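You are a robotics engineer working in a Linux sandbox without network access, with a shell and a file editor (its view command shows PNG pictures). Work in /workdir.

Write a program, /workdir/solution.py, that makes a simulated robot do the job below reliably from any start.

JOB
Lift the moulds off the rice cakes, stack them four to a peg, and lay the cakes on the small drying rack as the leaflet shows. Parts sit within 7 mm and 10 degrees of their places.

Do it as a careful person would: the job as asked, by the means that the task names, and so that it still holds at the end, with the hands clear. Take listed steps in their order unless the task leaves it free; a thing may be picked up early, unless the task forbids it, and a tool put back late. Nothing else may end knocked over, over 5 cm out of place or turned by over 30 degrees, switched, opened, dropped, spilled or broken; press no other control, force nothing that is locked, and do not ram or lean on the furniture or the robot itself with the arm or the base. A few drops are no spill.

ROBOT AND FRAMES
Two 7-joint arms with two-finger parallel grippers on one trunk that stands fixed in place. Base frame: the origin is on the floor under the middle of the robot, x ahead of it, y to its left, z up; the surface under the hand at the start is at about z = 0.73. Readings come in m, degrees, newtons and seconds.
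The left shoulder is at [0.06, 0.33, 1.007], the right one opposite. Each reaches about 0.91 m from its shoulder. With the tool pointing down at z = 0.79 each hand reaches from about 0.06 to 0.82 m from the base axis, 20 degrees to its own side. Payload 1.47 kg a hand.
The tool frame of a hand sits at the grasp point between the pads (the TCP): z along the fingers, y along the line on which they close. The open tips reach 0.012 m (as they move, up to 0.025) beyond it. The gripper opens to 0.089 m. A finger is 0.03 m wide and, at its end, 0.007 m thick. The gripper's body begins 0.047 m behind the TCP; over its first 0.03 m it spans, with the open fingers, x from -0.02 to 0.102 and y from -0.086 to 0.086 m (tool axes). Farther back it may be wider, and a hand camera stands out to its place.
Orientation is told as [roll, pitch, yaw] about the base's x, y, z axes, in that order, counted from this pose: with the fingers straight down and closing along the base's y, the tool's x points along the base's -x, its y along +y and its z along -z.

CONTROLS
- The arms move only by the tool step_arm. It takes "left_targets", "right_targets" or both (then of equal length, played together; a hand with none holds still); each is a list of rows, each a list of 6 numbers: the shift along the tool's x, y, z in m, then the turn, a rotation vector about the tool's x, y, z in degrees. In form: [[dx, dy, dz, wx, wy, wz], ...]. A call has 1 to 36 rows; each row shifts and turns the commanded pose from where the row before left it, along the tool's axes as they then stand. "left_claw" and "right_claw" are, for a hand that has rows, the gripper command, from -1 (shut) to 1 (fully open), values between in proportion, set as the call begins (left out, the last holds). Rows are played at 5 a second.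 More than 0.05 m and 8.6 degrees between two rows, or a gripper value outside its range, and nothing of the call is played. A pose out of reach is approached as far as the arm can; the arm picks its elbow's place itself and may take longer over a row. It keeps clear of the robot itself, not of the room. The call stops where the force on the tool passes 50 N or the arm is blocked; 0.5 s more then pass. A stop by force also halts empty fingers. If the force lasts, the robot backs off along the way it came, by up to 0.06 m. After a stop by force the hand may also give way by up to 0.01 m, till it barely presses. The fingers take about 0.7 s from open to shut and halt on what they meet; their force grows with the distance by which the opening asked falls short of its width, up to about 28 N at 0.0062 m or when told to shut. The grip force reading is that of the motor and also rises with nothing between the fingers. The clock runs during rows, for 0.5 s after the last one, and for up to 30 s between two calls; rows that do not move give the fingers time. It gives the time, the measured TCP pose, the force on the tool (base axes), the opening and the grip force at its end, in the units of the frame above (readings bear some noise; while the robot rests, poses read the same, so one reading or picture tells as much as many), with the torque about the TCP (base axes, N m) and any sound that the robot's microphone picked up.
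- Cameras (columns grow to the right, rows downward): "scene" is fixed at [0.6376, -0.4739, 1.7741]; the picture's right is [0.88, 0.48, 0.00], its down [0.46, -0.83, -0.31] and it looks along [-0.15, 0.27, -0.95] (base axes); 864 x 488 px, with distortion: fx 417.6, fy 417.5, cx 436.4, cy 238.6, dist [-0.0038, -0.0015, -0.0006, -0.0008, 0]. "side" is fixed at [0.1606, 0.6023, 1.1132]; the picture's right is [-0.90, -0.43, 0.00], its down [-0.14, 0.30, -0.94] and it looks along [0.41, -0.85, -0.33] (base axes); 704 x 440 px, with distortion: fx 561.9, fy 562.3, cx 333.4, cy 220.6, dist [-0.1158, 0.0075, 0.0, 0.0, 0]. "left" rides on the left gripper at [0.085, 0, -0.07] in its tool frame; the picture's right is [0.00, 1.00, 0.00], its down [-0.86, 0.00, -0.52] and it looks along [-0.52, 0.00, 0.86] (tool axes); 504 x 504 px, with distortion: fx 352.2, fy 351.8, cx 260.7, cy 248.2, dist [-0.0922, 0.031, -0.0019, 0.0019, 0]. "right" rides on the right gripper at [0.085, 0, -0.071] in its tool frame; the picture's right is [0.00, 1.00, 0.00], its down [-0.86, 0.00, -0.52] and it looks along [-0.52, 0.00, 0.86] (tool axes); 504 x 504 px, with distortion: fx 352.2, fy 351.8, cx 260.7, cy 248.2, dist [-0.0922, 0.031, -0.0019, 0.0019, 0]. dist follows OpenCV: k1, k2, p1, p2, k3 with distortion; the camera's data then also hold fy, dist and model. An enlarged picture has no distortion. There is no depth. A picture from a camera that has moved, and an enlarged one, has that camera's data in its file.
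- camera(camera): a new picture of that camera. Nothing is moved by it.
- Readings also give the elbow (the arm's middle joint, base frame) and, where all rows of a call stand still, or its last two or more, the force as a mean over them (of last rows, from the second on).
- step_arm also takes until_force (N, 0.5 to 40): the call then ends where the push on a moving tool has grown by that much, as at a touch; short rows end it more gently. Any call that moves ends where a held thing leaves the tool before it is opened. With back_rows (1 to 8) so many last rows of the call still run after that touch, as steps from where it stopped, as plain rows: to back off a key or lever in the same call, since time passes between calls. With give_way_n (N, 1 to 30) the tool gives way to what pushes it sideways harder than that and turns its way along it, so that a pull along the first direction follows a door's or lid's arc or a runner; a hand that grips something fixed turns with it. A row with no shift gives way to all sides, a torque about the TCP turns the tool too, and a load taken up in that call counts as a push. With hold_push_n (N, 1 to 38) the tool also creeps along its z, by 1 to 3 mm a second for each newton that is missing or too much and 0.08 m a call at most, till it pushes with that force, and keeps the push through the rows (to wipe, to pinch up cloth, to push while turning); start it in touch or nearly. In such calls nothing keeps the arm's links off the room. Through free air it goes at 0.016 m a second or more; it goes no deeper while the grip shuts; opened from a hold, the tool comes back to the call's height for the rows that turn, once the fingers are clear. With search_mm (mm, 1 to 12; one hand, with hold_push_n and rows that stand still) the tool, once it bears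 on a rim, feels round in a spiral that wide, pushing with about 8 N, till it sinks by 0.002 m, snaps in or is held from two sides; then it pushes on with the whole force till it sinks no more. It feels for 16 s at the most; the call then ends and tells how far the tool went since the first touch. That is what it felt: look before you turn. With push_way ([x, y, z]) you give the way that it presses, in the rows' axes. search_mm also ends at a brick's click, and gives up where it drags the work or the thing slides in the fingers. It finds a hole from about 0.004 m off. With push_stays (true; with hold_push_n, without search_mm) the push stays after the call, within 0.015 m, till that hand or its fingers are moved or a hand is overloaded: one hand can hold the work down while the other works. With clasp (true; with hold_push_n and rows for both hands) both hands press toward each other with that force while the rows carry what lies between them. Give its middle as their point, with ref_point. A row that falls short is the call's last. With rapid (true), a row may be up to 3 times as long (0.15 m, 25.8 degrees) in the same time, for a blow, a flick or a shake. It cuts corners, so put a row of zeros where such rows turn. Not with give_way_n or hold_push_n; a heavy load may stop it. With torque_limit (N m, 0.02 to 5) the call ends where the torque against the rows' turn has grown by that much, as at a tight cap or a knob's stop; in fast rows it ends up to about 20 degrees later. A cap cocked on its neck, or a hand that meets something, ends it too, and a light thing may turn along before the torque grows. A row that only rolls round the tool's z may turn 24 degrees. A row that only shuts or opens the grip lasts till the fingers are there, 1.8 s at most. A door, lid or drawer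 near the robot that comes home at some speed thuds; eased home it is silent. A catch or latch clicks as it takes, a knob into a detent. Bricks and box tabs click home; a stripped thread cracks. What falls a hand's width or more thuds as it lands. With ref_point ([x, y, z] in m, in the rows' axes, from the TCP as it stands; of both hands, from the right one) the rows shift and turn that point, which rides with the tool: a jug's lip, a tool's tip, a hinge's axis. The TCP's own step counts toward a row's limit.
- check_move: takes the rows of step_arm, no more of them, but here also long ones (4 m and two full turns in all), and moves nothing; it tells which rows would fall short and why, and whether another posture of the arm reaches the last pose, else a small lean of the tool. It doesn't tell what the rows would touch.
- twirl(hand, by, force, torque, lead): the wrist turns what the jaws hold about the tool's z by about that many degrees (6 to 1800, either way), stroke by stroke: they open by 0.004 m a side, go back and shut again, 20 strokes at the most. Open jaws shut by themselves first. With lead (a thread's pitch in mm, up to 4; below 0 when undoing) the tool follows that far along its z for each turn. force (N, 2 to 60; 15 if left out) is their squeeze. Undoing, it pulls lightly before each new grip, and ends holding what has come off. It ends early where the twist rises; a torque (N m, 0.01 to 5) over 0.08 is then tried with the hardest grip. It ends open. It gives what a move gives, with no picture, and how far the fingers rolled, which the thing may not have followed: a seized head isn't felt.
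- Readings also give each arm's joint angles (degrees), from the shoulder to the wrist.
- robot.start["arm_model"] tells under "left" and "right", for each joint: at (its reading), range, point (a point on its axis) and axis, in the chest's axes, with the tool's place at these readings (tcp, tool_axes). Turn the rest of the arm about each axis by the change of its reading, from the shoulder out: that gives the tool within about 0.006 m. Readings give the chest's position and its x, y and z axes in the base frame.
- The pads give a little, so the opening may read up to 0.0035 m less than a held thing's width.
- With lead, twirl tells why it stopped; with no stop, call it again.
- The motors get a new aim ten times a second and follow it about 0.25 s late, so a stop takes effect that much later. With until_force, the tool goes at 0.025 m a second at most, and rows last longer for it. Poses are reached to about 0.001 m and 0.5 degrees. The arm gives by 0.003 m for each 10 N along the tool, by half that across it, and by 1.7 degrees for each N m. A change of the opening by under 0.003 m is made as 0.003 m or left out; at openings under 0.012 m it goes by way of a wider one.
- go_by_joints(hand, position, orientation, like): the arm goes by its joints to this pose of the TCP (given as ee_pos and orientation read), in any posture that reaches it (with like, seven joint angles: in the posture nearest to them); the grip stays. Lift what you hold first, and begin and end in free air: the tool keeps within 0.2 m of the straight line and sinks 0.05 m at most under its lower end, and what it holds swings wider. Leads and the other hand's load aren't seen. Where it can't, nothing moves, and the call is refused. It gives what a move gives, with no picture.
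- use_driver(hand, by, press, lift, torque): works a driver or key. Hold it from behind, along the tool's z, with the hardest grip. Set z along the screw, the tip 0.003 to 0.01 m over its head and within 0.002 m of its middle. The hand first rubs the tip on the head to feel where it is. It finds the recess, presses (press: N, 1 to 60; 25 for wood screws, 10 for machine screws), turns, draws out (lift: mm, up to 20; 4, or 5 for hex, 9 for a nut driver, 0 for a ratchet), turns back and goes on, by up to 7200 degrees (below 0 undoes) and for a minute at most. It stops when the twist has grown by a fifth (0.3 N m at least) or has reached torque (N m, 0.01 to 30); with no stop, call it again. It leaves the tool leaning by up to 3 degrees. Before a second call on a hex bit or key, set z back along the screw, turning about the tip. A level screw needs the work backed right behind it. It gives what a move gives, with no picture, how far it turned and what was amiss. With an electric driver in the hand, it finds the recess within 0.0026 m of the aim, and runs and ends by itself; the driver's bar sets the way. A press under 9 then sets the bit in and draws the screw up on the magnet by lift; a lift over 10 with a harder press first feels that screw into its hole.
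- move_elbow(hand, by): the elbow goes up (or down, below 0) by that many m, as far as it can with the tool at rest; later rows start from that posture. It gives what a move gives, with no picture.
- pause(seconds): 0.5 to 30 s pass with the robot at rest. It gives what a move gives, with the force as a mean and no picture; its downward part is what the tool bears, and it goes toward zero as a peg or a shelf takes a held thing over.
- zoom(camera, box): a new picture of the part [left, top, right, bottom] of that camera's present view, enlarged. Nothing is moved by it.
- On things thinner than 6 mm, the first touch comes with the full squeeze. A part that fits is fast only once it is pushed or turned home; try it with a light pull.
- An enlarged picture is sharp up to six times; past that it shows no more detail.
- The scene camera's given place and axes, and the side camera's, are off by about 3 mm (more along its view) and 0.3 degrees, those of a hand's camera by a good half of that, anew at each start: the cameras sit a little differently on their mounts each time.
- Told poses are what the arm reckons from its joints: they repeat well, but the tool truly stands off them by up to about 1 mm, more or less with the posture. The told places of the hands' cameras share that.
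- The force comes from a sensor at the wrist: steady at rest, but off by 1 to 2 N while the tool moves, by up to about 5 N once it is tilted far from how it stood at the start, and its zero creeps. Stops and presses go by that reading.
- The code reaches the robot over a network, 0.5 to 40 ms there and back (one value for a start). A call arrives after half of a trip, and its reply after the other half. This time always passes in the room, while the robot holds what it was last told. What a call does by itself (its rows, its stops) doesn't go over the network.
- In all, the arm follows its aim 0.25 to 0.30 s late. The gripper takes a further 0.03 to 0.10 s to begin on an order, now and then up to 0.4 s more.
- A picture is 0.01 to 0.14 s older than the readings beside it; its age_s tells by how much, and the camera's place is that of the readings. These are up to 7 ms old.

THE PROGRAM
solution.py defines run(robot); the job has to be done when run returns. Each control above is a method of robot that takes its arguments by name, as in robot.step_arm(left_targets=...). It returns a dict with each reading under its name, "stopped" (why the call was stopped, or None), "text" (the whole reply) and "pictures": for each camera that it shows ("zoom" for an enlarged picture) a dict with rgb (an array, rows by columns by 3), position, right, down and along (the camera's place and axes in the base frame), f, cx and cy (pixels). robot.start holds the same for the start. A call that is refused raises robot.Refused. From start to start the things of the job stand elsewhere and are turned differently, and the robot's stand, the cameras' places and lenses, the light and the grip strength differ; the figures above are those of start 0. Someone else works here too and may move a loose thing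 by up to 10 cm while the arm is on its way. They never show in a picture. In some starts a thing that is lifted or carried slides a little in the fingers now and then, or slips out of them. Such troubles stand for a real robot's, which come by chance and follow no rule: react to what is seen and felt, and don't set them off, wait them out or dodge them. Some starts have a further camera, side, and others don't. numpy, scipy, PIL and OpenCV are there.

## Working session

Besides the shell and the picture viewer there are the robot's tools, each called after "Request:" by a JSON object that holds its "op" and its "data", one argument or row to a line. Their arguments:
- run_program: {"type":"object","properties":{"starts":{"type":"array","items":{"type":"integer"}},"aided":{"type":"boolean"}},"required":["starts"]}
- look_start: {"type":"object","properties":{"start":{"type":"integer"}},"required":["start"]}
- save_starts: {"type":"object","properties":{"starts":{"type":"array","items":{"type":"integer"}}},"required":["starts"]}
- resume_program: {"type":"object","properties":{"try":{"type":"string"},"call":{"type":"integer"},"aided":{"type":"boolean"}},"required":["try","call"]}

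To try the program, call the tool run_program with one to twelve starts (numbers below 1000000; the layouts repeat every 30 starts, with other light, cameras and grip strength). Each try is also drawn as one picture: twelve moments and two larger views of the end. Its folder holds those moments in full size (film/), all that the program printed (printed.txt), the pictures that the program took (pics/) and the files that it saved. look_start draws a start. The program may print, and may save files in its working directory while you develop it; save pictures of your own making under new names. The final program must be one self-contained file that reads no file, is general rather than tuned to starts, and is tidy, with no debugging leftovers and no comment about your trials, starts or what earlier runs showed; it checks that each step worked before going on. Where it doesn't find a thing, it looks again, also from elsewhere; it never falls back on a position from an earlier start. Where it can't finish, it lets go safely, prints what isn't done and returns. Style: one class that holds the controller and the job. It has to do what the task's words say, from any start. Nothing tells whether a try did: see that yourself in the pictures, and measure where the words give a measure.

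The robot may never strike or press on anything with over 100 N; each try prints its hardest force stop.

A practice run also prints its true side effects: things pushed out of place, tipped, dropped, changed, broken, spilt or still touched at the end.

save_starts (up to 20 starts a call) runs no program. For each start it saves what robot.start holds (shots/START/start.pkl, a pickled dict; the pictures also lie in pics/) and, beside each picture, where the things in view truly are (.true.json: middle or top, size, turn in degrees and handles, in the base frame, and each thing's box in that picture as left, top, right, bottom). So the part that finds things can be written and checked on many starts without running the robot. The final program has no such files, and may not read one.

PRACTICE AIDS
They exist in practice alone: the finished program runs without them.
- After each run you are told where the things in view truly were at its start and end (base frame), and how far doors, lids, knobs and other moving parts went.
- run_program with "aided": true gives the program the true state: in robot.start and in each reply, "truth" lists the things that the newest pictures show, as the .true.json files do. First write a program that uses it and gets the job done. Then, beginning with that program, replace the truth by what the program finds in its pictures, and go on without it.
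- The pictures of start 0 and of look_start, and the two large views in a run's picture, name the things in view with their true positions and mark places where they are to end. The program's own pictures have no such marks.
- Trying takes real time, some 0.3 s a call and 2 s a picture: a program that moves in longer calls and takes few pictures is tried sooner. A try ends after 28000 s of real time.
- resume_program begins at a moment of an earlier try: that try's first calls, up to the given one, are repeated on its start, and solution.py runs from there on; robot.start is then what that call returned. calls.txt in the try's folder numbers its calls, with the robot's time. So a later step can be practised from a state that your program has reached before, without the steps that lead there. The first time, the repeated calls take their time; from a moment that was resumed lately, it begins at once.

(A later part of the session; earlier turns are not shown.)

```bash
cd /workdir; wc -l w/job.py; cat w/job.py | sed -n 1,420p
```

```text
1255 w/job.py
"""Stack the ring moulds on the rack's pegs and lay the rice cakes on its mat.

Lengths are in metres and heights count from the table top. A frame is (x, y, angle in
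radians) on the table. A pose is (x, y, z, yaw, tilt) of a tool, with angles in degrees.
"""

from itertools import combinations, product
from types import SimpleNamespace as Record

import cv2
import numpy as np
from scipy.optimize import least_squares, linear_sum_assignment, linprog
from scipy.spatial.transform import Rotation


class RiceCakeJob:
    """Finds the parts by camera and moves them one at a time, in the leaflet's order."""

    TABLE = 0.73
    WORK_MIDDLE, WORK_HALF = np.array([0.55, -0.17]), np.array([0.35, 0.65])
    TRAY_HALF, TRAY_CORNER, TRAY_FLOOR, TRAY_RIM = np.array([0.154, 0.111]), 0.035, 0.003, 0.028

    # The rack's frame has its origin in the middle and its y axis toward the pegs.
    RACK_HALF, RACK_TOP = np.array([0.155, 0.150]), 0.018
    MAT_MIDDLE, MAT_HALF, MAT_TOP = np.array([0.0, -0.034]), np.array([0.143, 0.104]), 0.014
    PEGS, PEG_TOP, PEG_TOP_RADIUS = np.array([[-0.070, 0.110], [0.070, 0.110]]), 0.092, 0.0197

    # The leaflet: moulds in pairs, then the cakes row by row, beginning at the pegs.
    MOULDS_PER_PEG = 4
    ROWS = {"black": 0.0345, "pink": -0.0345, "white": -0.104}
    COLUMNS = (-0.1045, -0.035, 0.035, 0.1045)
    KINDS = ("mould", *ROWS)
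    TOLERANCES = (0.0045, 0.005, 0.0055)

    # Jaw openings: wide to approach, tight as asked, held as reached, loose to let go.
    MOULD = Record(radius=0.0295, height=0.015, wide=0.071, tight=0.054, held=0.0585, loose=0.066,
                   tip_gap=0.0025, guard=6.0, tilt_cost=4.0, bands=(0.0255, 0.0305, 0.037))
    CAKE = Record(radius=0.025, height=0.018, wide=0.064, tight=0.043, held=0.043, loose=0.056,
                  tip_gap=0.0008, guard=3.0, tilt_cost=25.0, bands=(0.012, 0.025, 0.035))
    MOULD_WALL = 0.003

    FULL_OPENING, PALM, CAMERA = 0.089, 0.047, np.array([0.085, 0.0, -0.070])
    CARRY_HEIGHT, CLOSE_LOOK, BLOB_HEIGHT = 0.130, 0.026, 0.020
    YAWS = np.arange(30.0, 331.0, 7.5)
    TILTS = np.array([0.0, 4.0, 8.0, 12.0, 16.0, -4.0, -8.0, -12.0, -16.0])
    SHALLOWER_GRIPS = (0.0, 0.004, 0.008)
    MAX_TRANSFERS, MAX_CLEARINGS, MAX_FAILED_PICKS = 60, 12, 5

    # Which parts show in which tint, and the contrast (lower quartile, mean) their outlines need there.
    TINTED = {("dyed", "black"), ("dyed", "pink"), ("white", "pink"), ("white", "white"), ("mould", "mould")}
    CONTRASTS = {"dyed": (-1.0, 0.4), "white": (0.27, 0.4), "mould": (0.27, 0.6)}
    TABLE_CAST = (0.18, -0.12)
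    FIT_ERROR = np.array([0.003, 0.003, 0.003, 2.5])
    MOUNT_SPREAD = np.array([0.0018, 0.0018, 0.0032, 0.003, 0.003, 0.003])

    CIRCLE = np.array([(np.cos(a), np.sin(a)) for a in np.radians(np.arange(0, 360, 6))])
    SCATTER = np.random.default_rng(0).normal(size=(1000, 5))

    def __init__(self, robot):
        self.robot, self.reading = robot, robot.start
        self.arms = [self.new_arm(name) for name in ("left", "right")]
        self.active = self.held = self.rack = self.weave = self.wall = None
        self.trays, self.borders, self.parts, self.casts = [], [], [], {}
        self.failed_picks, self.transfers, self.clearings = [], 0, 0
        self.working, self.tolerance = False, self.TOLERANCES[0]
        self.stacks = [0] * len(self.PEGS)
        self.written_off = {}
        self.slots = [Record(kind="mould", local=local, peg=peg, level=level,
                             base=self.RACK_TOP + level * self.MOULD.height)
                      for level in range(self.MOULDS_PER_PEG) for peg, local in enumerate(self.PEGS)]
        self.slots += [Record(kind=kind, local=np.array([x, y]), base=self.MAT_TOP)
                       for kind, y in self.ROWS.items() for x in self.COLUMNS]

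    # ------------------------------------------------------------------ geometry

    @staticmethod
    def to_local(frame, points):
        cos, sin = np.cos(frame[2]), np.sin(frame[2])
        return (points[..., :2] - frame[:2]) @ np.array([[cos, -sin], [sin, cos]])

    @staticmethod
    def to_base(frame, points):
        cos, sin = np.cos(frame[2]), np.sin(frame[2])
        return points @ np.array([[cos, sin], [-sin, cos]]) + frame[:2]

    @staticmethod
    def outside(points, half, corner=0.0):
        """Signed distance from a centred rectangle with rounded corners."""
        beyond = np.abs(points) - half + corner
        return np.linalg.norm(np.maximum(beyond, 0), axis=-1) + np.minimum(beyond.max(-1), 0) - corner

    @staticmethod
    def apart(first, second):
        return np.linalg.norm(first[..., :2] - second[..., :2], axis=-1)

    @staticmethod
    def grid(half, step):
        counts = np.round(np.asarray(half) / step).astype(int)
        return np.dstack(np.meshgrid(*(np.arange(-n, n + 1) * step for n in counts)))

    @staticmethod
    def ramp(values, zero, one):
        return np.clip((values - zero) / (one - zero), 0, 1)

    def at_height(self, places, height):
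        return np.concatenate([places, np.zeros_like(places[..., :1]) + self.TABLE + height], -1)

    def shape(self, kind):
        return self.MOULD if kind == "mould" else self.CAKE

    def on_rack(self, place):
        return self.outside(self.to_local(self.rack, place), self.RACK_HALF) < 0

    def in_tray(self, tray, place):
        return self.outside(self.to_local(tray, place), self.TRAY_HALF) < 0

    def middle(self, spot, shape):
        return self.at_height(spot.place, spot.base + shape.height / 2)

    def support(self, places, cakes=()):
        """Height of the surface at places, counting the given cakes."""
        on_mat = self.outside(self.to_local(self.rack, places) - self.MAT_MIDDLE, self.MAT_HALF) < 0
        heights = [self.on_rack(places) * np.where(on_mat, self.MAT_TOP, self.RACK_TOP)]
        for tray in self.trays:
            inward = -self.outside(self.to_local(tray, places), self.TRAY_HALF, self.TRAY_CORNER)
            heights.append(np.interp(inward, (0, 0.009, 0.028), (self.TRAY_RIM, self.TRAY_RIM, self.TRAY_FLOOR), 0))
        heights += [(self.apart(places, cake.place) < self.CAKE.radius) * (cake.base + self.CAKE.height)
                    for cake in cakes]
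        return np.max(heights, 0)

    def rest(self, place, cakes):
        """Height and slope of the lowest plane on which a cake can lie at a place."""
        spokes = np.vstack([radius * self.CIRCLE[::5] for radius in (0.006, 0.013, 0.020)])
        plane = linprog((1, 0, 0), -np.c_[np.ones(len(spokes)), spokes], -self.support(place + spokes, cakes),
                        bounds=(None, None)).x
        return round(plane[0], 5), plane[1:]

    @staticmethod
    def sloped_axes(slopes):
        return Rotation.from_rotvec(slopes @ [[0, -1, 0], [1, 0, 0]]).as_matrix().swapaxes(-1, -2)

    # ------------------------------------------------------------------ arm control

    def new_arm(self, name):
        model = self.reading["arm_model"][name]
        joints = np.array(model["point"])
        hand = np.array(model["tcp"]) - joints[4]
        length = hand @ np.array(model["tool_axes"])[:, 2]
        arm = Record(name=name, shoulder=joints[0] + self.reading["chest position"],
                     stretch=np.linalg.norm(joints[3] - joints[0]) + np.linalg.norm(joints[4] - joints[3]),
                     hand_length=length, wrist_offset=np.sqrt(hand @ hand - length ** 2), mount=np.zeros(6),
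                     fit_errors=[])
        place, _ = self.measured(arm)
        # The yaw is kept unwrapped, so that a turn never runs into the last joint's stop.
        yaw = self.bearing(arm, place) + 180 + model["axis"][6][2] * model["at"][6]
        arm.pose = np.r_[place, yaw, 0.0]
        self.resync(arm)
        return arm

    def read(self, arm, what):
        return self.reading[f"{arm.name}_{what}"]

    def measured(self, arm):
        turn = Rotation.from_euler("xyz", self.read(arm, "orientation"), degrees=True)
        return np.array(self.read(arm, "ee_pos")), turn.as_matrix() * [-1, 1, -1]

    def resync(self, arm):
        place, arm.axes = self.measured(arm)
        _, tilt, yaw = self.read(arm, "orientation")
        arm.pose = np.r_[place, yaw + 360 * round((arm.pose[3] - yaw) / 360), tilt]

    @staticmethod
    def bearing(arm, place):
        way = place[..., :2] - arm.shoulder[:2]
        return np.degrees(np.arctan2(way[..., 1], way[..., 0]))

    @staticmethod
    def tool_axes(yaw, tilt):
        angles = np.stack(np.broadcast_arrays(tilt, yaw), -1)
        turn = Rotation.from_euler("yz", angles.reshape(-1, 2), degrees=True)
        return turn.as_matrix().reshape(angles.shape[:-1] + (3, 3)) * [-1, 1, -1]

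    def tool_poses(self, point, offset, yaw, tilt):
        """Poses that bring the given offset in the tool's frame to a point."""
        places = point - (self.tool_axes(yaw, tilt) @ offset[..., None])[..., 0]
        return np.stack(np.broadcast_arrays(*np.moveaxis(places, -1, 0), yaw, tilt), -1)

    def raised(self, poses, by=None):
        """The poses moved up by a distance, or else to the carrying height."""
        poses = np.array(poses)
        poses[..., 2] = np.maximum(poses[..., 2], self.TABLE + self.CARRY_HEIGHT) if by is None else poses[..., 2] + by
        return poses

    def move(self, arm, *goals, opening=None, guard=None, step=0.04):
        """Go straight from goal to goal; tell whether the last one was reached."""
        poses, start = [], arm.pose
        for goal in goals:
            way = goal - start
            rows = max(np.linalg.norm(way[:3]) / step, np.hypot(*way[3:]) / 8)
            shares = np.r_[0.4, np.ones(int(rows + 0.2)), 0.4]
            poses += list(start + np.outer(np.cumsum(shares) / shares.sum(), way))
            start = goal
        poses.append(start)
        options = {"until_force": guard} if guard else {}
        if opening:
            options[f"{arm.name}_claw"] = 2 * opening / self.FULL_OPENING - 1
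        for first in range(0, len(poses), 36):
            rows = []
            for pose in poses[first:first + 36]:
                axes = self.tool_axes(*pose[3:])
                turn = Rotation.from_matrix(arm.axes.T @ axes).as_rotvec(degrees=True)
                rows.append(np.r_[(pose[:3] - arm.pose[:3]) @ arm.axes, turn].round(7).tolist())
                arm.pose, arm.axes = pose, axes
            self.reading = self.robot.step_arm(**{f"{arm.name}_targets": rows}, **options)
            place, axes = self.measured(arm)
            twist = np.degrees(Rotation.from_matrix(axes.T @ arm.axes).magnitude())
            if self.reading["stopped"] or np.linalg.norm(place - arm.pose[:3]) > 0.005 or twist > 2:
                self.resync(arm)
                return False
        return True

    def set_jaws(self, arm, opening):
        self.move(arm, arm.pose, opening=opening)
        self.reading = self.robot.pause(seconds=0.5)

    def rise(self, arm):
        """Leave straight upward, slowly at first."""
        if arm.pose[2] < self.TABLE + self.CLOSE_LOOK + 0.02:
            if not self.move(arm, self.raised(arm.pose, self.CLOSE_LOOK), step=0.008):
                return False
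        return arm.pose[2] > self.TABLE + self.CARRY_HEIGHT - 0.005 or self.move(arm, self.raised(arm.pose))

    def raise_elbow(self, arm):
        try:
            self.reading = self.robot.move_elbow(hand=arm.name, by=0.4)
        except self.robot.Refused:
            return
        self.resync(arm)

    def travel(self, arm, goal, opening=None):
        """Go to a pose above everything on the table, with the other arm out of the way."""
        if self.active not in (None, arm.name):
            self.park(next(other for other in self.arms if other is not arm))
        self.active = arm.name
        for _ in range(3):
            if self.rise(arm):
                if abs(self.read(arm, "joint angles")[2]) > 35 and not self.held:
                    self.raise_elbow(arm)
                if self.move(arm, *self.detour(arm.pose, goal), goal, opening=opening):
                    return True
            if self.held and self.reading["stopped"]:
                return False
            self.raise_elbow(arm)
        return False

    def detour(self, start, goal):
        """A waypoint nearer the robot, if the straight way would pass close to the leaflet."""
        path = np.linspace(start, goal, 15)
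        room = self.headroom(path)
        if room.min() > min(room[0], room[-1], 0.01) - 0.003:
            return []
        return [path[room.argmin()] + [room.min() - 0.04, 0, 0, 0, 0]]

    def park(self, arm):
        left, right = self.trays
        place = np.array([0.45, left[1] + 0.35] if arm.name == "left" else [min(right[0] - 0.1, 0.42), right[1]])
        yaw = self.bearing(arm, place)
        self.active = None
        self.travel(arm, np.r_[self.at_height(place, 0.28), np.clip(arm.pose[3], yaw + 50, yaw + 310), 0])
        self.active = None

    # ------------------------------------------------------------------ room for the hand

    @staticmethod
    def tip(opening):
        """How far the fingertips reach beyond the tool's origin."""
        return 0.0255 - 2.97 * (opening - 0.0227) ** 2

    def finger_points(self, opening):
        half, tip = opening / 2, self.tip(opening)
        pad = [(x, half + y, tip - z) for x in np.linspace(-0.015, 0.015, 5)
               for y in (0, 0.007) for z in (0, 0.012, 0.025, 0.04)]
        back = [(x, half + 0.0135, tip - z) for x in (-0.009, 0, 0.009) for z in (0.008, 0.02, 0.035)]
        return np.array(pad + back)

    def hand_points(self, opening):
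        link = [(x, opening / 2 + 0.02 + 0.028 * share, self.tip(opening) - 0.045 - 0.033 * share)
                for x in (-0.012, 0.012) for share in np.linspace(0, 1, 4)]
        palm = [(x, y, -self.PALM) for x in (-0.02, 0.005, 0.03) for y in (0, 0.018, 0.036, 0.052)]
        camera = [(x, 0.016, z) for x, z in ((0.07, -0.078), (0.09, -0.065), (0.11, -0.09), (-0.055, -0.08))]
        wrist = [(x, y, -0.25) for x, y in ((-0.06, 0), (0, 0.06), (0.06, 0))]
        side = np.vstack([self.finger_points(opening), link, palm, camera, wrist])
        return np.vstack([side, side * [1, -1, 1]])

    def carried(self, poses, points):
        return poses[..., None, :3] + points @ self.tool_axes(poses[..., 3], poses[..., 4]).swapaxes(-1, -2)

    def clearance(self, poses, opening, spot):
        """Least gap from the hand to the trays, the rack and the parts around a spot."""
        points = self.carried(poses, self.hand_points(opening))
        height = points[..., 2] - self.TABLE
        local = self.to_local(self.rack, points)
        frame = np.maximum(self.outside(local, self.RACK_HALF), -self.outside(local - self.MAT_MIDDLE, self.MAT_HALF))
        gaps = [np.maximum(height - self.RACK_TOP, frame)] if spot.base < self.RACK_TOP else []
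        wall = 0.009 + 0.019 * self.ramp(height, self.TRAY_RIM, self.TRAY_FLOOR)
        for tray in self.trays:
            edge = self.outside(self.to_local(tray, points), self.TRAY_HALF, self.TRAY_CORNER)
            gaps.append(np.maximum(height - self.TRAY_RIM, np.maximum(edge, -edge - wall)))
        posts = [(peg, self.MOULD.radius, self.PEG_TOP) for peg in self.to_base(self.rack, self.PEGS)]
        posts += [(part.place, part.shape.radius, part.base + part.shape.height + 0.02 * np.linalg.norm(part.slope))
                  for part in self.parts]
        for middle, radius, top in posts:
            if 0.012 < self.apart(middle, spot.place) < 0.17:
                gaps.append(np.maximum(height - top, self.apart(points, middle) - radius))
        return np.min(gaps, axis=(0, -1))

    def headroom(self, poses):
        """Least gap from the hand to the wall and to the leaflet, which leans behind the work."""
        points = self.carried(poses, self.hand_points(self.MOULD.wide))
        lean = 0.45 * (points[..., 2] - self.TABLE)
        aside, behind = [], []
        for frame, half in self.borders:
            ahead = np.array([np.cos(frame[2]), -np.sin(frame[2])])
            axis = np.argmax(np.abs(ahead))
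            local = self.to_local(frame, points)
            aside.append(np.abs(local[..., 1 - axis]) - half[1 - axis])
            behind.append(half[axis] + lean - local[..., axis] * np.sign(ahead[axis]))
        leaflet = np.take_along_axis(np.array(behind), np.argmin(aside, 0)[None], 0)[0]
        return np.minimum(leaflet, points[..., 1] - self.wall).min(-1)

    def strain(self, arm, poses):
        """Cost of poses near the edges of the room or the ends of the arm's range.

        A wrist close to the shoulder would swing the elbow back into the furniture.
        """
        high = self.raised(poses)
        down = self.tool_axes(high[..., 3], high[..., 4])[..., 2]
        wrist = high[..., :3] - arm.hand_length * down - arm.shoulder
        along = (wrist * down).sum(-1)
        across = np.linalg.norm(wrist - along[..., None] * down, axis=-1) - arm.wrist_offset
        slack = arm.stretch - np.hypot(along, across)
        turn = np.abs(poses[..., 3] - self.bearing(arm, poses) - 180)
        cost = (5 * self.ramp(slack, 0.04, 0.005) ** 2 + 3 * self.ramp(turn, 120, 150) ** 2
                + 5 * self.ramp(np.linalg.norm(wrist[..., :2], axis=-1), 0.3, 0.15) ** 2
                + 5 * np.maximum(1 - self.headroom(poses) / 0.02, 0) ** 2)
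        return np.where((slack > 0.005) & (wrist[..., 0] > 0.18), cost, np.inf)

    # ------------------------------------------------------------------ planning

    def grip_offsets(self, shape, shallower=0.0):
        """A part's middle in the tool's frame, by tilt, with the fingertips just above its support."""
        lean, tip = np.radians(self.TILTS), self.tip(shape.held)
        below = shallower + shape.tip_gap + tip * np.cos(lean) + 0.015 * np.abs(np.sin(lean)) - shape.height / 2
        way = np.stack([-(tip - 0.006) * np.sin(lean), 0 * lean, -below], -1)
        return (way[:, None] @ self.tool_axes(0, self.TILTS))[:, 0]

    def stances(self, arm, spot, shape, opening, tilts, offsets):
        """Poses that hold a part at a spot, by tilt and yaw, with their costs."""
        middle = self.middle(spot, shape)
        poses = self.tool_poses(middle, offsets[:, None], self.bearing(arm, middle) + self.YAWS, tilts[:, None])
        cost = self.strain(arm, poses) + (shape.tilt_cost * (tilts / 16) ** 2)[:, None]
        if np.isfinite(cost).any():
            room = self.clearance(poses, opening, spot)
            cost += np.where(room > 0, 20 * self.ramp(room, 0.006, 0) ** 2, np.inf)
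        return poses, cost

    def spot(self, slot):
        return Record(place=self.to_base(self.rack, slot.local), base=slot.base)

    def occupant(self, slot):
        place = self.spot(slot).place
        return next((part for part in self.parts
                     if part.kind == slot.kind and self.apart(part.place, place) < self.tolerance), None)

    def open_slots(self, kind):
        return [slot for slot in self.slots if slot.kind == kind
                and (slot.level >= self.stacks[slot.peg] if kind == "mould" else not self.occupant(slot))]

    def loose_parts(self, kind):
        placed = [self.occupant(slot) for slot in self.slots if slot.kind == kind != "mould"]
        return [part for part in self.parts if part.kind == kind and not any(part is other for other in placed)]

    def missing(self, kind):
        return max(len(self.open_slots(kind)) - len(self.loose_parts(kind)), 0)

    def sought(self, kind):
        """Whether a part of a kind has gone missing, and so may have fallen anywhere."""
        return self.working and not self.held and self.missing(kind) > self.written_off.get(kind, 0)

    def in_the_way(self, place, shape, ignored=None):
        return [part for part in self.parts if part is not ignored
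                and self.apart(part.place, place) < part.shape.radius + shape.radius]

    def blocked(self, spot, shape, ignored=None):
        return spot.base <= self.RACK_TOP and self.in_the_way(spot.place, shape, ignored)

    def covered(self, part):
        """Whether another part lies on this one."""
        return any(other.askew and other.base > part.base + 0.003
                   for other in self.in_the_way(part.place, part.shape, part))

    def pick_stances(self, arm, part, offsets):
        """Stances that take a part across its slope, preferring those near the arm's pose that have not failed."""
        poses, cost = self.stances(arm, part, part.shape, part.shape.wide, self.TILTS, offsets)
        cost += 400 * (self.tool_axes(poses[0, :, 3], 0)[:, :2, 1] @ part.slope) ** 2
        failures = [pose for pose in self.failed_picks if self.apart(pose, part.place) < 0.02]
        for pose in failures:
            cost += 8 * (np.abs((poses[..., 3] - pose[3] + 90) % 180 - 90) < 20)
        moulds = [other for other in self.in_the_way(part.place, part.shape) if other.kind == "mould"]
        in_mould = moulds and part.kind != "mould" and not part.askew
        if len(failures) >= self.MAX_FAILED_PICKS or in_mould or self.covered(part):
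            cost += np.inf
        return poses, cost + np.abs(poses[..., 3] - arm.pose[3]) / 120 + (arm.name != self.active)

    def route(self, arm, part, picks, slot, puts):
        """The cheapest pair of stances with the same tilt."""
        (pick_poses, pick_cost), (put_poses, put_cost) = picks, puts
        cost = pick_cost[:, :, None] + put_cost[:, None]
        cost += np.abs(pick_poses[:, :, None, 3] - put_poses[:, None, :, 3]) / 60
        if slot and (part.askew or self.blocked(self.spot(slot), part.shape, part)):
```

```bash
cd /workdir; sed -n 420,850p w/job.py
```

```text
        if slot and (part.askew or self.blocked(self.spot(slot), part.shape, part)):
            cost += np.inf
        best = np.unravel_index(cost.argmin(), cost.shape)
        pose = pick_poses[best[:2]]
        offset = (self.middle(part, part.shape) - pose[:3]) @ self.tool_axes(*pose[3:])
        return Record(arm=arm, part=part, slot=slot, pose=pose, offset=offset, cost=cost[best])

    def plan(self, kind):
        """Pair the loose parts of a kind with its open slots; return the transfer to do first."""
        shape, parts, slots = self.shape(kind), self.loose_parts(kind), self.open_slots(kind)
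        offsets = self.grip_offsets(shape)
        routes = np.empty((len(self.arms), len(parts), len(slots)), object)
        for arm, table in zip(self.arms, routes):
            puts = [self.stances(arm, self.spot(slot), shape, shape.loose, self.TILTS, offsets) for slot in slots]
            for part, row in zip(parts, table):
                picks = self.pick_stances(arm, part, offsets)
                row[:] = [self.route(arm, part, picks, slot, put) for slot, put in zip(slots, puts)]
        cost = np.minimum(np.vectorize(lambda route: route.cost)(routes), 1000)
        pairs = [routes[cost[:, i, j].argmin(), i, j] for i, j in zip(*linear_sum_assignment(cost.min(0)))]
        return min((route for route in pairs if np.isfinite(route.cost)), default=None,
                   key=lambda route: (route.slot.base, not self.on_rack(route.part.place), route.cost))

    def plan_clearing(self, kind):
        """A transfer to a free spot, for a part that lies askew, is in the way or cannot go straight to its slot."""
        wanted = self.loose_parts(kind) + [self.spot(slot) for slot in self.open_slots(kind)]
        routes = []
        for part in (part for other in self.KINDS for part in self.loose_parts(other)):
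            gap = min(self.apart(part.place, spot.place) for spot in wanted if spot is not part)
            if gap < 0.07 or part.kind == kind:
                for arm, shallower in product(self.arms, self.SHALLOWER_GRIPS):
                    picks = self.pick_stances(arm, part, self.grip_offsets(part.shape, shallower))
                    routes.append(self.route(arm, part, picks, None, picks))
                    routes[-1].cost += 2000 * shallower + (0 if part.askew else 1000 * min(gap, 0.07))
        self.clearings += 1
        return min((route for route in routes if np.isfinite(route.cost) and self.clearings <= self.MAX_CLEARINGS),
                   default=None, key=lambda route: route.cost)

    # ------------------------------------------------------------------ pictures

    def view(self, camera, picture):
        """A picture as brightness and two colour differences that are zero on the table."""
        red, green, blue = cv2.split(np.log(self.blur(picture["rgb"].astype(np.float32), 0.6) + 8))
        warm, purple = self.casts.get(camera, self.TABLE_CAST)
        colours = np.dstack([(red + green + blue) / 3, red - blue - warm, red + blue - 2 * green - purple])
        light, warm, purple = cv2.split(colours)
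        return Record(camera=camera, position=np.array(picture["position"]),
                      axes=np.array([picture[way] for way in ("right", "down", "along")]),
                      focal=np.array([picture["f"], picture.get("fy", picture["f"])]),
                      centre=np.array([picture["cx"], picture["cy"]]), lens=picture.get("dist", np.zeros(5)),
                      colours=colours, light=light, warm=warm, purple=purple, free=np.ones_like(light))

    def look(self, arm):
        """A view from a hand's camera, without the pixels that show the hand."""
        reply = self.robot.camera(camera=arm.name)
        self.reading = {**self.reading, **reply}
        view = self.view(arm.name, reply["pictures"][arm.name])
        view.tcp, view.tool = self.measured(arm)
        self.remount(view, arm.mount)
        half = self.read(arm, "grip_width") / 2
        link = [(x, y, z) for x in (-0.017, 0.017)
                for y, z in ((half, -0.012), (half + 0.025, -0.012), (0.09, -self.PALM), (0.02, -self.PALM))]
        for points in (self.finger_points(2 * half), np.array(link)):
            for side in (-1, 1):
                self.hide(view, view.tcp + points * [1, side, 1] @ view.tool.T)
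        view.free[-28:] = 0
        return view

    @staticmethod
    def remount(view, mount):
        """Correct a view by a shift and a turn of its camera, given in the camera's axes."""
        view.position = view.position + mount[:3] @ view.axes
        view.axes = Rotation.from_rotvec(mount[3:] @ view.axes).apply(view.axes)

    @staticmethod
    def sight_ways(view, point):
        """The ways in which a point moves along x and y, and upward along its line of sight."""
        ray = point - view.position
        return np.vstack([np.eye(3)[:2], ray / ray[2]])

    def rims_in(self, view):
        """The moulds on a tray's floor: their places, how high they seem by their size, and how both
        would change with the camera's shift and turn."""
        for guess in self.blobs(view, self.tints(view)["mould"], self.MOULD.bands):
            middle = self.at_height(guess, self.TRAY_FLOOR + self.MOULD.height / 2)
            ray, ways = middle - view.position, self.sight_ways(view, middle)
            shift, fit = self.fit_edges(
                lambda tries, gap: self.mould_edges(view, middle + tries @ ways, np.eye(3), gap),
                np.zeros(3), (0.002, 0.002, 0.007))
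            if fit > 1.8:
                motion = np.linalg.solve(ways.T, np.vstack([view.axes, np.cross(view.axes, ray)]).T)
                yield Record(place=guess + shift[:2], height=shift[2], drift=motion[:2], rise=motion[2])

    def calibrate(self, views):
        """The camera's shift and turn that make its views agree on the moulds' places and size."""
        rims = [rim for view in views for rim in self.rims_in(view)]
        pairs = [pair for pair in combinations(rims, 2) if self.apart(pair[0].place, pair[1].place) < 0.02]

        def misses(mount):
            return np.hstack([0.5 * mount / self.MOUNT_SPREAD,
                              *(400 * (rim.height + rim.rise @ mount) for rim in rims),
                              *(1000 * (a.place - b.place + (a.drift - b.drift) @ mount) for a, b in pairs)])

        return least_squares(misses, np.zeros(6), loss="soft_l1").x

    def look_over(self, place, height, tilt=24.0, aside=0.0, turn=0.0, only=None):
        """Look with a hand's camera from a height over a place, or from so far aside of it."""
        choices = []
        for arm in [self.held.arm] if self.held else [only] if only else self.arms:
            yaws = self.bearing(arm, place) + self.YAWS
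            inward = (arm.shoulder[:2] - place) / self.apart(arm.shoulder, place)
            for short in (0.0, 0.04, 0.08, -0.04, -0.08):
                eyes = place + aside * self.tool_axes(yaws, 0)[:, :2, 0] + short * inward
                poses = self.tool_poses(self.at_height(eyes, height), self.CAMERA, yaws, tilt)
                cost = self.strain(arm, poses) + np.abs(np.abs(yaws - arm.pose[3]) - turn) / 60
                cost += 150 * abs(short) + 2 * (arm.name != self.active)
                choices.append((cost.min(), arm, poses[cost.argmin()]))
        cost, arm, pose = min(choices, key=lambda choice: choice[0])
        if cost > 40:
            return None
        self.travel(arm, pose, None if self.held else self.FULL_OPENING)
        view = self.look(arm)
        self.hide_held(view)
        return view

    @staticmethod
    def project(view, points):
        seen = (points - view.position) @ view.axes.T
        flat = np.clip(seen[..., :2] / np.maximum(seen[..., 2:], 1e-3), -1.3, 1.3)
        spread = (flat ** 2).sum(-1, keepdims=True)
        k1, k2, p1, p2 = view.lens[:4]
        skew = np.array([p2, p1])
        bent = flat * (1 + k1 * spread + k2 * spread ** 2 + 2 * (flat @ skew)[..., None]) + skew * spread
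        return view.centre + view.focal * bent

    def sample(self, view, image, points):
        pixels = self.project(view, points).astype(np.float32)
        values = cv2.remap(image, pixels.reshape(-1, *pixels.shape[-2:]), None, cv2.INTER_LINEAR)
        return values.reshape(pixels.shape[:-1] + image.shape[2:])

    def hide(self, view, points, border=7):
        hull = cv2.convexHull(self.project(view, points).astype(np.int32))
        cv2.fillConvexPoly(view.free, hull, 0)
        cv2.polylines(view.free, [hull], True, 0, border)

    def hide_post(self, view, place, radius, low, high):
        self.hide(view, np.vstack([self.at_height(place + radius * self.CIRCLE, height) for height in (low, high)]))

    def hide_held(self, view):
        """Leave out the carried part, but not what shows through a mould."""
        if not self.held:
            return
        middle, shape = view.tcp + view.tool @ self.held.offset, self.held.shape
        axes = view.tool @ self.tool_axes(0, self.held.tilt).T
        spokes, up = self.CIRCLE @ axes[:, :2].T, axes[:, 2] * shape.height / 2
        hollow = self.held.kind == "mould"
        radii = (shape.radius - self.MOULD_WALL, shape.radius) if hollow else (0, shape.radius + 0.005)
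        for pair in zip(spokes, np.roll(spokes, 1, 0)):
            corners = [middle + radius * spoke + end for radius in radii for spoke in pair for end in (up, -up)]
            self.hide(view, np.array(corners), 3)

    @staticmethod
    def blur(image, sigma):
        return cv2.GaussianBlur(image, (0, 0), sigma)

    def best_fit(self, score, guess, spread, rounds=5):
        """Maximise a score by ever narrower samples around the best values so far."""
        guess, spread = np.array(guess, float), np.array(spread, float)
        for _ in range(rounds):
            tries = guess + spread * self.SCATTER[:30 * len(guess) ** 2, :len(guess)]
            best = tries[np.argsort(score(tries))[-10:]]
            guess, spread = best.mean(0), best.std(0) + 0.25 * spread
        return guess

    def edge_strength(self, view, points, across):
        """How clearly the picture shows edges, on average, along a line of points."""
        step = self.sample(view, view.colours, points + across) - self.sample(view, view.colours, points - across)
        seen = self.sample(view, view.free, points + across) * self.sample(view, view.free, points - across)
        return (np.tanh(np.linalg.norm(step, axis=-1) / 0.3) * seen).mean(-1)

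    def fit_edges(self, strength, guess, spread):
        """Fit values to edges, first roughly, then sharply; return them with the edges' strength."""
        rough = self.best_fit(lambda tries: strength(tries, 0.001), guess, spread)
        sharp = self.best_fit(lambda tries: strength(tries, 0.0005), rough, np.divide(spread, 4), 3)
        return sharp, strength(sharp[None], 0.0005)[0]

    def match(self, image, pattern, frame, turns, step):
        """Find a centred pattern in a plan centred on a frame; return its frame and correlation."""
        size = np.array(pattern.shape[::-1])
        best = None
        for turn in turns:
            turned = cv2.warpAffine(pattern, cv2.getRotationMatrix2D((size - 1) / 2, -turn, 1), size)
            _, peak, _, corner = cv2.minMaxLoc(cv2.matchTemplate(image, turned, cv2.TM_CCORR))
            if best is None or peak > best[0]:
                best = peak, np.array(corner), turn, turned
        peak, corner, turn, turned = best
        under = image[corner[1]:corner[1] + size[1], corner[0]:corner[0] + size[0]]
        energy = (under[turned != 0] ** 2).sum() * (turned[under != 0] ** 2).sum()
        shift = (corner + (size - image.shape[::-1]) / 2) * step
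        return np.r_[self.to_base(frame, shift), frame[2] + np.radians(turn)], peak / np.sqrt(energy + 1e-6)

    # ------------------------------------------------------------------ trays and rack

    def locate(self, view, tint, model, height, frame, reach, turns, step):
        """Find the frame at which the edges of a model fit those of a tint."""
        pattern = model(self.grid((0.23, 0.23), step)).astype(np.float32)
        pattern -= self.blur(pattern, 0.008 / step)
        points = self.at_height(self.to_base(frame, self.grid(reach + np.full(2, 0.23), step)), height)
        seen = self.sample(view, view.free, points)
        plan = self.sample(view, tint, points)
        plan = (plan - self.blur(plan * seen, 0.008 / step) / (self.blur(seen, 0.008 / step) + 1e-3)) * seen
        return self.match(plan, np.where(np.abs(pattern) > 0.01, pattern, 0), frame, turns, step)

    def locate_tray(self, view, place, reach, step):
        def model(cells):
            return self.outside(cells, self.TRAY_HALF, self.TRAY_CORNER) < 0

        turquoise = self.ramp(view.purple + view.warm, -0.3, -0.8)
        tray, fit = self.locate(view, turquoise, model, self.TRAY_RIM, np.r_[place, 0], reach,
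                                np.arange(-90, 90, 1.5), step)
        return tray if fit > 0.3 else None

    def locate_rack(self, view, place, reach):
        def model(cells):
            mat = self.outside(cells - self.MAT_MIDDLE, self.MAT_HALF) < 0
            return (self.outside(cells, self.RACK_HALF) < 0) - 0.4 * mat

        wood = self.ramp(view.warm, 0.0, 0.45)
        rack, _ = self.locate(view, wood, model, self.RACK_TOP, np.r_[place, 0], reach, np.arange(0, 360, 2), 0.004)
        return self.locate(view, wood, model, self.RACK_TOP, rack, 0.008, np.arange(-2, 2.1, 0.25), 0.001)

    def refine_rack(self, view):
        """Fit the rack's frame finely to its four outer edges."""
        normals = np.repeat([(1, 0), (-1, 0), (0, 1), (0, -1)], 40, 0)
        edges = self.RACK_HALF * (normals + np.tile(np.linspace(-0.95, 0.95, 40), 4)[:, None] * normals[:, ::-1])
        across = np.pad(self.to_base(self.rack, normals) - self.rack[:2], ((0, 0), (0, 1)))

        def strength(frames):
            points = self.at_height(np.array([self.to_base(frame, edges) for frame in frames]), self.RACK_TOP)
            return self.edge_strength(view, points, 0.0012 * across)

        self.set_rack(self.best_fit(strength, self.rack, (0.001, 0.001, 0.005)))

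    def locate_peg(self, view, guess):
        """Where the top of a peg shows through the mould that is held over it."""
        def strength(places, gap):
            rims = self.at_height(places[:, None] + self.PEG_TOP_RADIUS * self.CIRCLE, self.PEG_TOP)
            return self.edge_strength(view, rims, gap * np.pad(self.CIRCLE, ((0, 0), (0, 1))))

        place, fit = self.fit_edges(strength, guess, (0.003, 0.003))
        return place if fit > 0.18 and self.apart(place, guess) < 0.008 else guess

    def balance_colours(self, view, tray):
        """Take the table around a tray as this camera's neutral colour."""
        cells = self.grid(self.TRAY_HALF + 0.04, 0.004)
        band = np.abs(self.outside(cells, self.TRAY_HALF, self.TRAY_CORNER) - 0.025) < 0.01
        points = self.at_height(self.to_base(tray, cells), 0)
        band &= self.sample(view, view.free, points) > 0.99
        shifts = [float(np.median(self.sample(view, image, points)[band])) for image in (view.warm, view.purple)]
        view.warm, view.purple = view.warm - shifts[0], view.purple - shifts[1]
        self.casts[view.camera] = np.add(self.casts.get(view.camera, self.TABLE_CAST), shifts).tolist()

    def find_layout(self, view):
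        """Roughly find both trays and the rack in a fixed camera's view."""
        trays = []
        for _ in range(2):
            tray = self.locate_tray(view, self.WORK_MIDDLE, self.WORK_HALF, 0.005)
            if tray is None:
                return False
            self.balance_colours(view, tray)
            self.hide_post(view, tray[:2], 0.14, 0, self.TRAY_RIM)
            trays.append(tray)
        self.trays = sorted(trays, key=lambda tray: -tray[1])
        self.rack, fit = self.locate_rack(view, np.mean(trays, 0)[:2], 0.2)
        self.borders = [(self.rack, self.RACK_HALF)] + [(tray, self.TRAY_HALF) for tray in self.trays]
        self.wall = self.trays[1][1] - self.TRAY_HALF[1] - 0.04
        return fit > 0.15

    def set_rack(self, rack):
        for part in self.parts:
            if self.on_rack(part.place):
                part.place = self.to_base(rack, self.to_local(self.rack, part.place))
        self.rack = rack

    def mat_frame(self):
        return np.r_[self.to_base(self.rack, self.MAT_MIDDLE), self.rack[2]]

    def weave_in(self, view, margin):
        """A plan of the mat's weave with even contrast; zero where no mat shows."""
        cells = self.grid(self.MAT_HALF + margin, 0.001)
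        points = self.at_height(self.to_base(self.mat_frame(), cells), self.MAT_TOP)
        light, warm, purple, free = (self.sample(view, image, points)
                                     for image in (view.light, view.warm, view.purple, view.free))
        mat = (self.blur(warm, 2) > 0.15) & (np.abs(purple) < 0.15) & (free > 0.99)
        seen = cv2.morphologyEx(mat.astype(np.float32), cv2.MORPH_OPEN, np.ones((5, 5)))
        detail = (light - self.blur(light * seen, 3) / (self.blur(seen, 3) + 1e-3)) * seen
        return detail / np.sqrt(self.blur(detail ** 2, 6) / (self.blur(seen, 6) + 1e-3) + 1e-3), cells

    def track_rack(self, view):
        """Refine the rack's frame by its weave; tell whether it still stands where it stood."""
        mat, fit = self.match(self.weave_in(view, 0.12)[0], self.weave, self.mat_frame(),
                              np.arange(-2, 2.1, 0.5), 0.001)
        if fit < 0.3 or self.apart(mat, self.mat_frame()) > 0.01:
            return False
        self.set_rack(np.r_[self.to_base(mat, -self.MAT_MIDDLE), mat[2]])
        return True

    def survey_rack(self):
        """Find the rack by its outline from straight above, and the parts on and around it."""
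        turn = 0.0
        for _ in range(4):
            view = self.look_over(self.rack[:2], 0.40, turn=turn)
            if view is None:
                break
            rack, fit = self.locate_rack(view, self.rack[:2], 0.13)
            shift, turn = self.apart(rack, self.rack), 0.0 if fit > 0.35 else 120.0
            if fit > 0.35:
                self.set_rack(rack)
                if shift < 0.03:
                    self.refine_rack(view)
                    if self.weave is None:
                        weave, cells = self.weave_in(view, 0.01)
                        self.weave = weave * (self.outside(cells, self.MAT_HALF) < -0.004)
                    self.update_parts(view)
                    return True
        return False

    def rack_stayed(self):
        """Find the rack anew; tell whether it stands where it was thought to."""
        before = self.to_base(self.rack, self.PEGS)
        self.survey_rack()
        return self.apart(before, self.to_base(self.rack, self.PEGS)).max() < 0.01

    def survey_tray(self, index, arm=None):
        """Find a tray and its parts; with a given arm, from three sides to calibrate its camera."""
        for turn in (0.0, 120.0, 120.0):
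            view = self.look_over(self.trays[index][:2], 0.31, turn=turn, only=arm)
            tray = view and self.locate_tray(view, self.trays[index][:2], 0.11, 0.004)
            if tray is not None:
                break
        else:
            return False
        self.balance_colours(view, tray)
        views = [view]
        if arm:
            views += filter(None, [self.look_over(tray[:2], 0.20, 0.0, 0.07, turn, arm) for turn in (80.0, 170.0)])
            correction = self.calibrate(views)
            arm.mount += correction
            for other in views:
                self.remount(other, correction)
        for reach, step in ((0.06, 0.004), (0.012, 0.001)):
            closer = self.locate_tray(view, tray[:2], reach, step)
            tray = tray if closer is None else closer
        if self.apart(tray, self.trays[index]) > 0.015:
            self.parts = [part for part in self.parts if not self.in_tray(self.trays[index], part.place)]
        self.trays[index] = tray
        for other in views:
            self.update_parts(other)
        return True

    def survey(self, place):
        """Look afresh at the rack or tray under a place, or else at the table there."""
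        trays = [index for index, tray in enumerate(self.trays) if self.in_tray(tray, place)]
        if self.on_rack(place):
            self.survey_rack()
        elif trays:
            self.survey_tray(trays[0])
        else:
            self.scan(place)

    def scan(self, place):
        if view := self.look_over(place, 0.31):
            self.update_parts(view)

    def stack_in(self, view, peg):
        """The number of moulds on a peg, by the height of the grey band they make, seen from aside."""
        place = self.to_base(self.rack, self.PEGS[peg])
        way = view.position[:2] - place
        front = place + self.MOULD.radius * self.CIRCLE[np.argsort(self.CIRCLE @ way)[-7:]]
        step = 0.0005
        heights = np.arange(self.RACK_TOP - 0.008, self.PEG_TOP + 0.012, step)[:, None]
        points = self.at_height(front[:, None] + 0 * heights, heights)
        grey = self.ramp(np.median(self.sample(view, view.warm, points), 0), 0.38, 0.22).sum() * step
        slope = (np.linalg.norm(way) - self.MOULD.radius) / (view.position[2] - self.TABLE - 0.05)
        return max((grey - self.MOULD_WALL / slope) / self.MOULD.height, 0)

    def count_moulds(self, peg):
        """Confirm the count on a peg; if it seems to differ, settle it from more sides."""
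        counts = []
        for turn in (0.0, 90.0, 150.0):
            view = self.look_over(self.to_base(self.rack, self.PEGS[peg]), 0.205, 0.0, 0.14, turn)
            if view and (self.track_rack(view) or self.rack_stayed()):
                counts.append(self.stack_in(view, peg))
                self.update_parts(view)
                if abs(counts[-1] - self.stacks[peg]) < 0.4:
                    return
        if counts:
            self.stacks[peg] = round(np.median(counts))

    # ------------------------------------------------------------------ parts

    def tints(self, view):
        neutral, dull = self.ramp(np.abs(view.purple), 0.25, 0.12), self.ramp(view.light, 5.45, 5.25)
        dyed, bleached = self.ramp(view.purple, 0.08, 0.25), view.light > 5.4
        return {"dyed": np.where(bleached, cv2.dilate(dyed, np.ones((5, 5))), dyed),
                "white": neutral * self.ramp(view.warm, 0.3, 0.05) * self.ramp(view.warm, -0.6, -0.2) + view.light,
                "mould": neutral * self.ramp(view.warm, 0.02, -0.08) * self.ramp(view.warm, -0.65, -0.45) * dull}

    def outline(self, view, places, radii, low, high):
        """Points on the outlines of upright cylinders, by place, radius and direction."""
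        facing = (view.position[:2] - places) @ self.CIRCLE.T > 0
        flat = places[:, None, None] + radii[:, None, None] * self.CIRCLE
        return self.at_height(flat, np.where(facing, low, high)[:, None, :, None])

    def outline_steps(self, view, tint, shape, places, base):
        """How much a tint falls off across a part's outline, and where that outline shows."""
        top = base + shape.height
        if shape is self.MOULD:
            gaps = np.array([0.001, 0.002])
            inner = self.outline(view, places, shape.radius - gaps, top, top)
            outer = self.outline(view, places, shape.radius + gaps, base, top)
        else:
            gaps = np.array([0.001, 0.003, 0.005])
            inner, outer = (self.outline(view, places, shape.radius - 0.001 + side * gaps, base, top - 0.006)
                            for side in (-1, 1))
        seen = self.sample(view, view.free, np.hstack([inner, outer])).min(1) > 0.99
        return self.sample(view, tint, inner).mean(1) - self.sample(view, tint, outer).mean(1), seen

    def cake_kind(self, view, place, base):
        """A cake's colour, taken between the grains, where bright light does not bleach it."""
        top = self.at_height(place + np.linspace(0.003, 0.015, 7)[:, None, None] * self.CIRCLE,
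                             base + self.CAKE.height)
```

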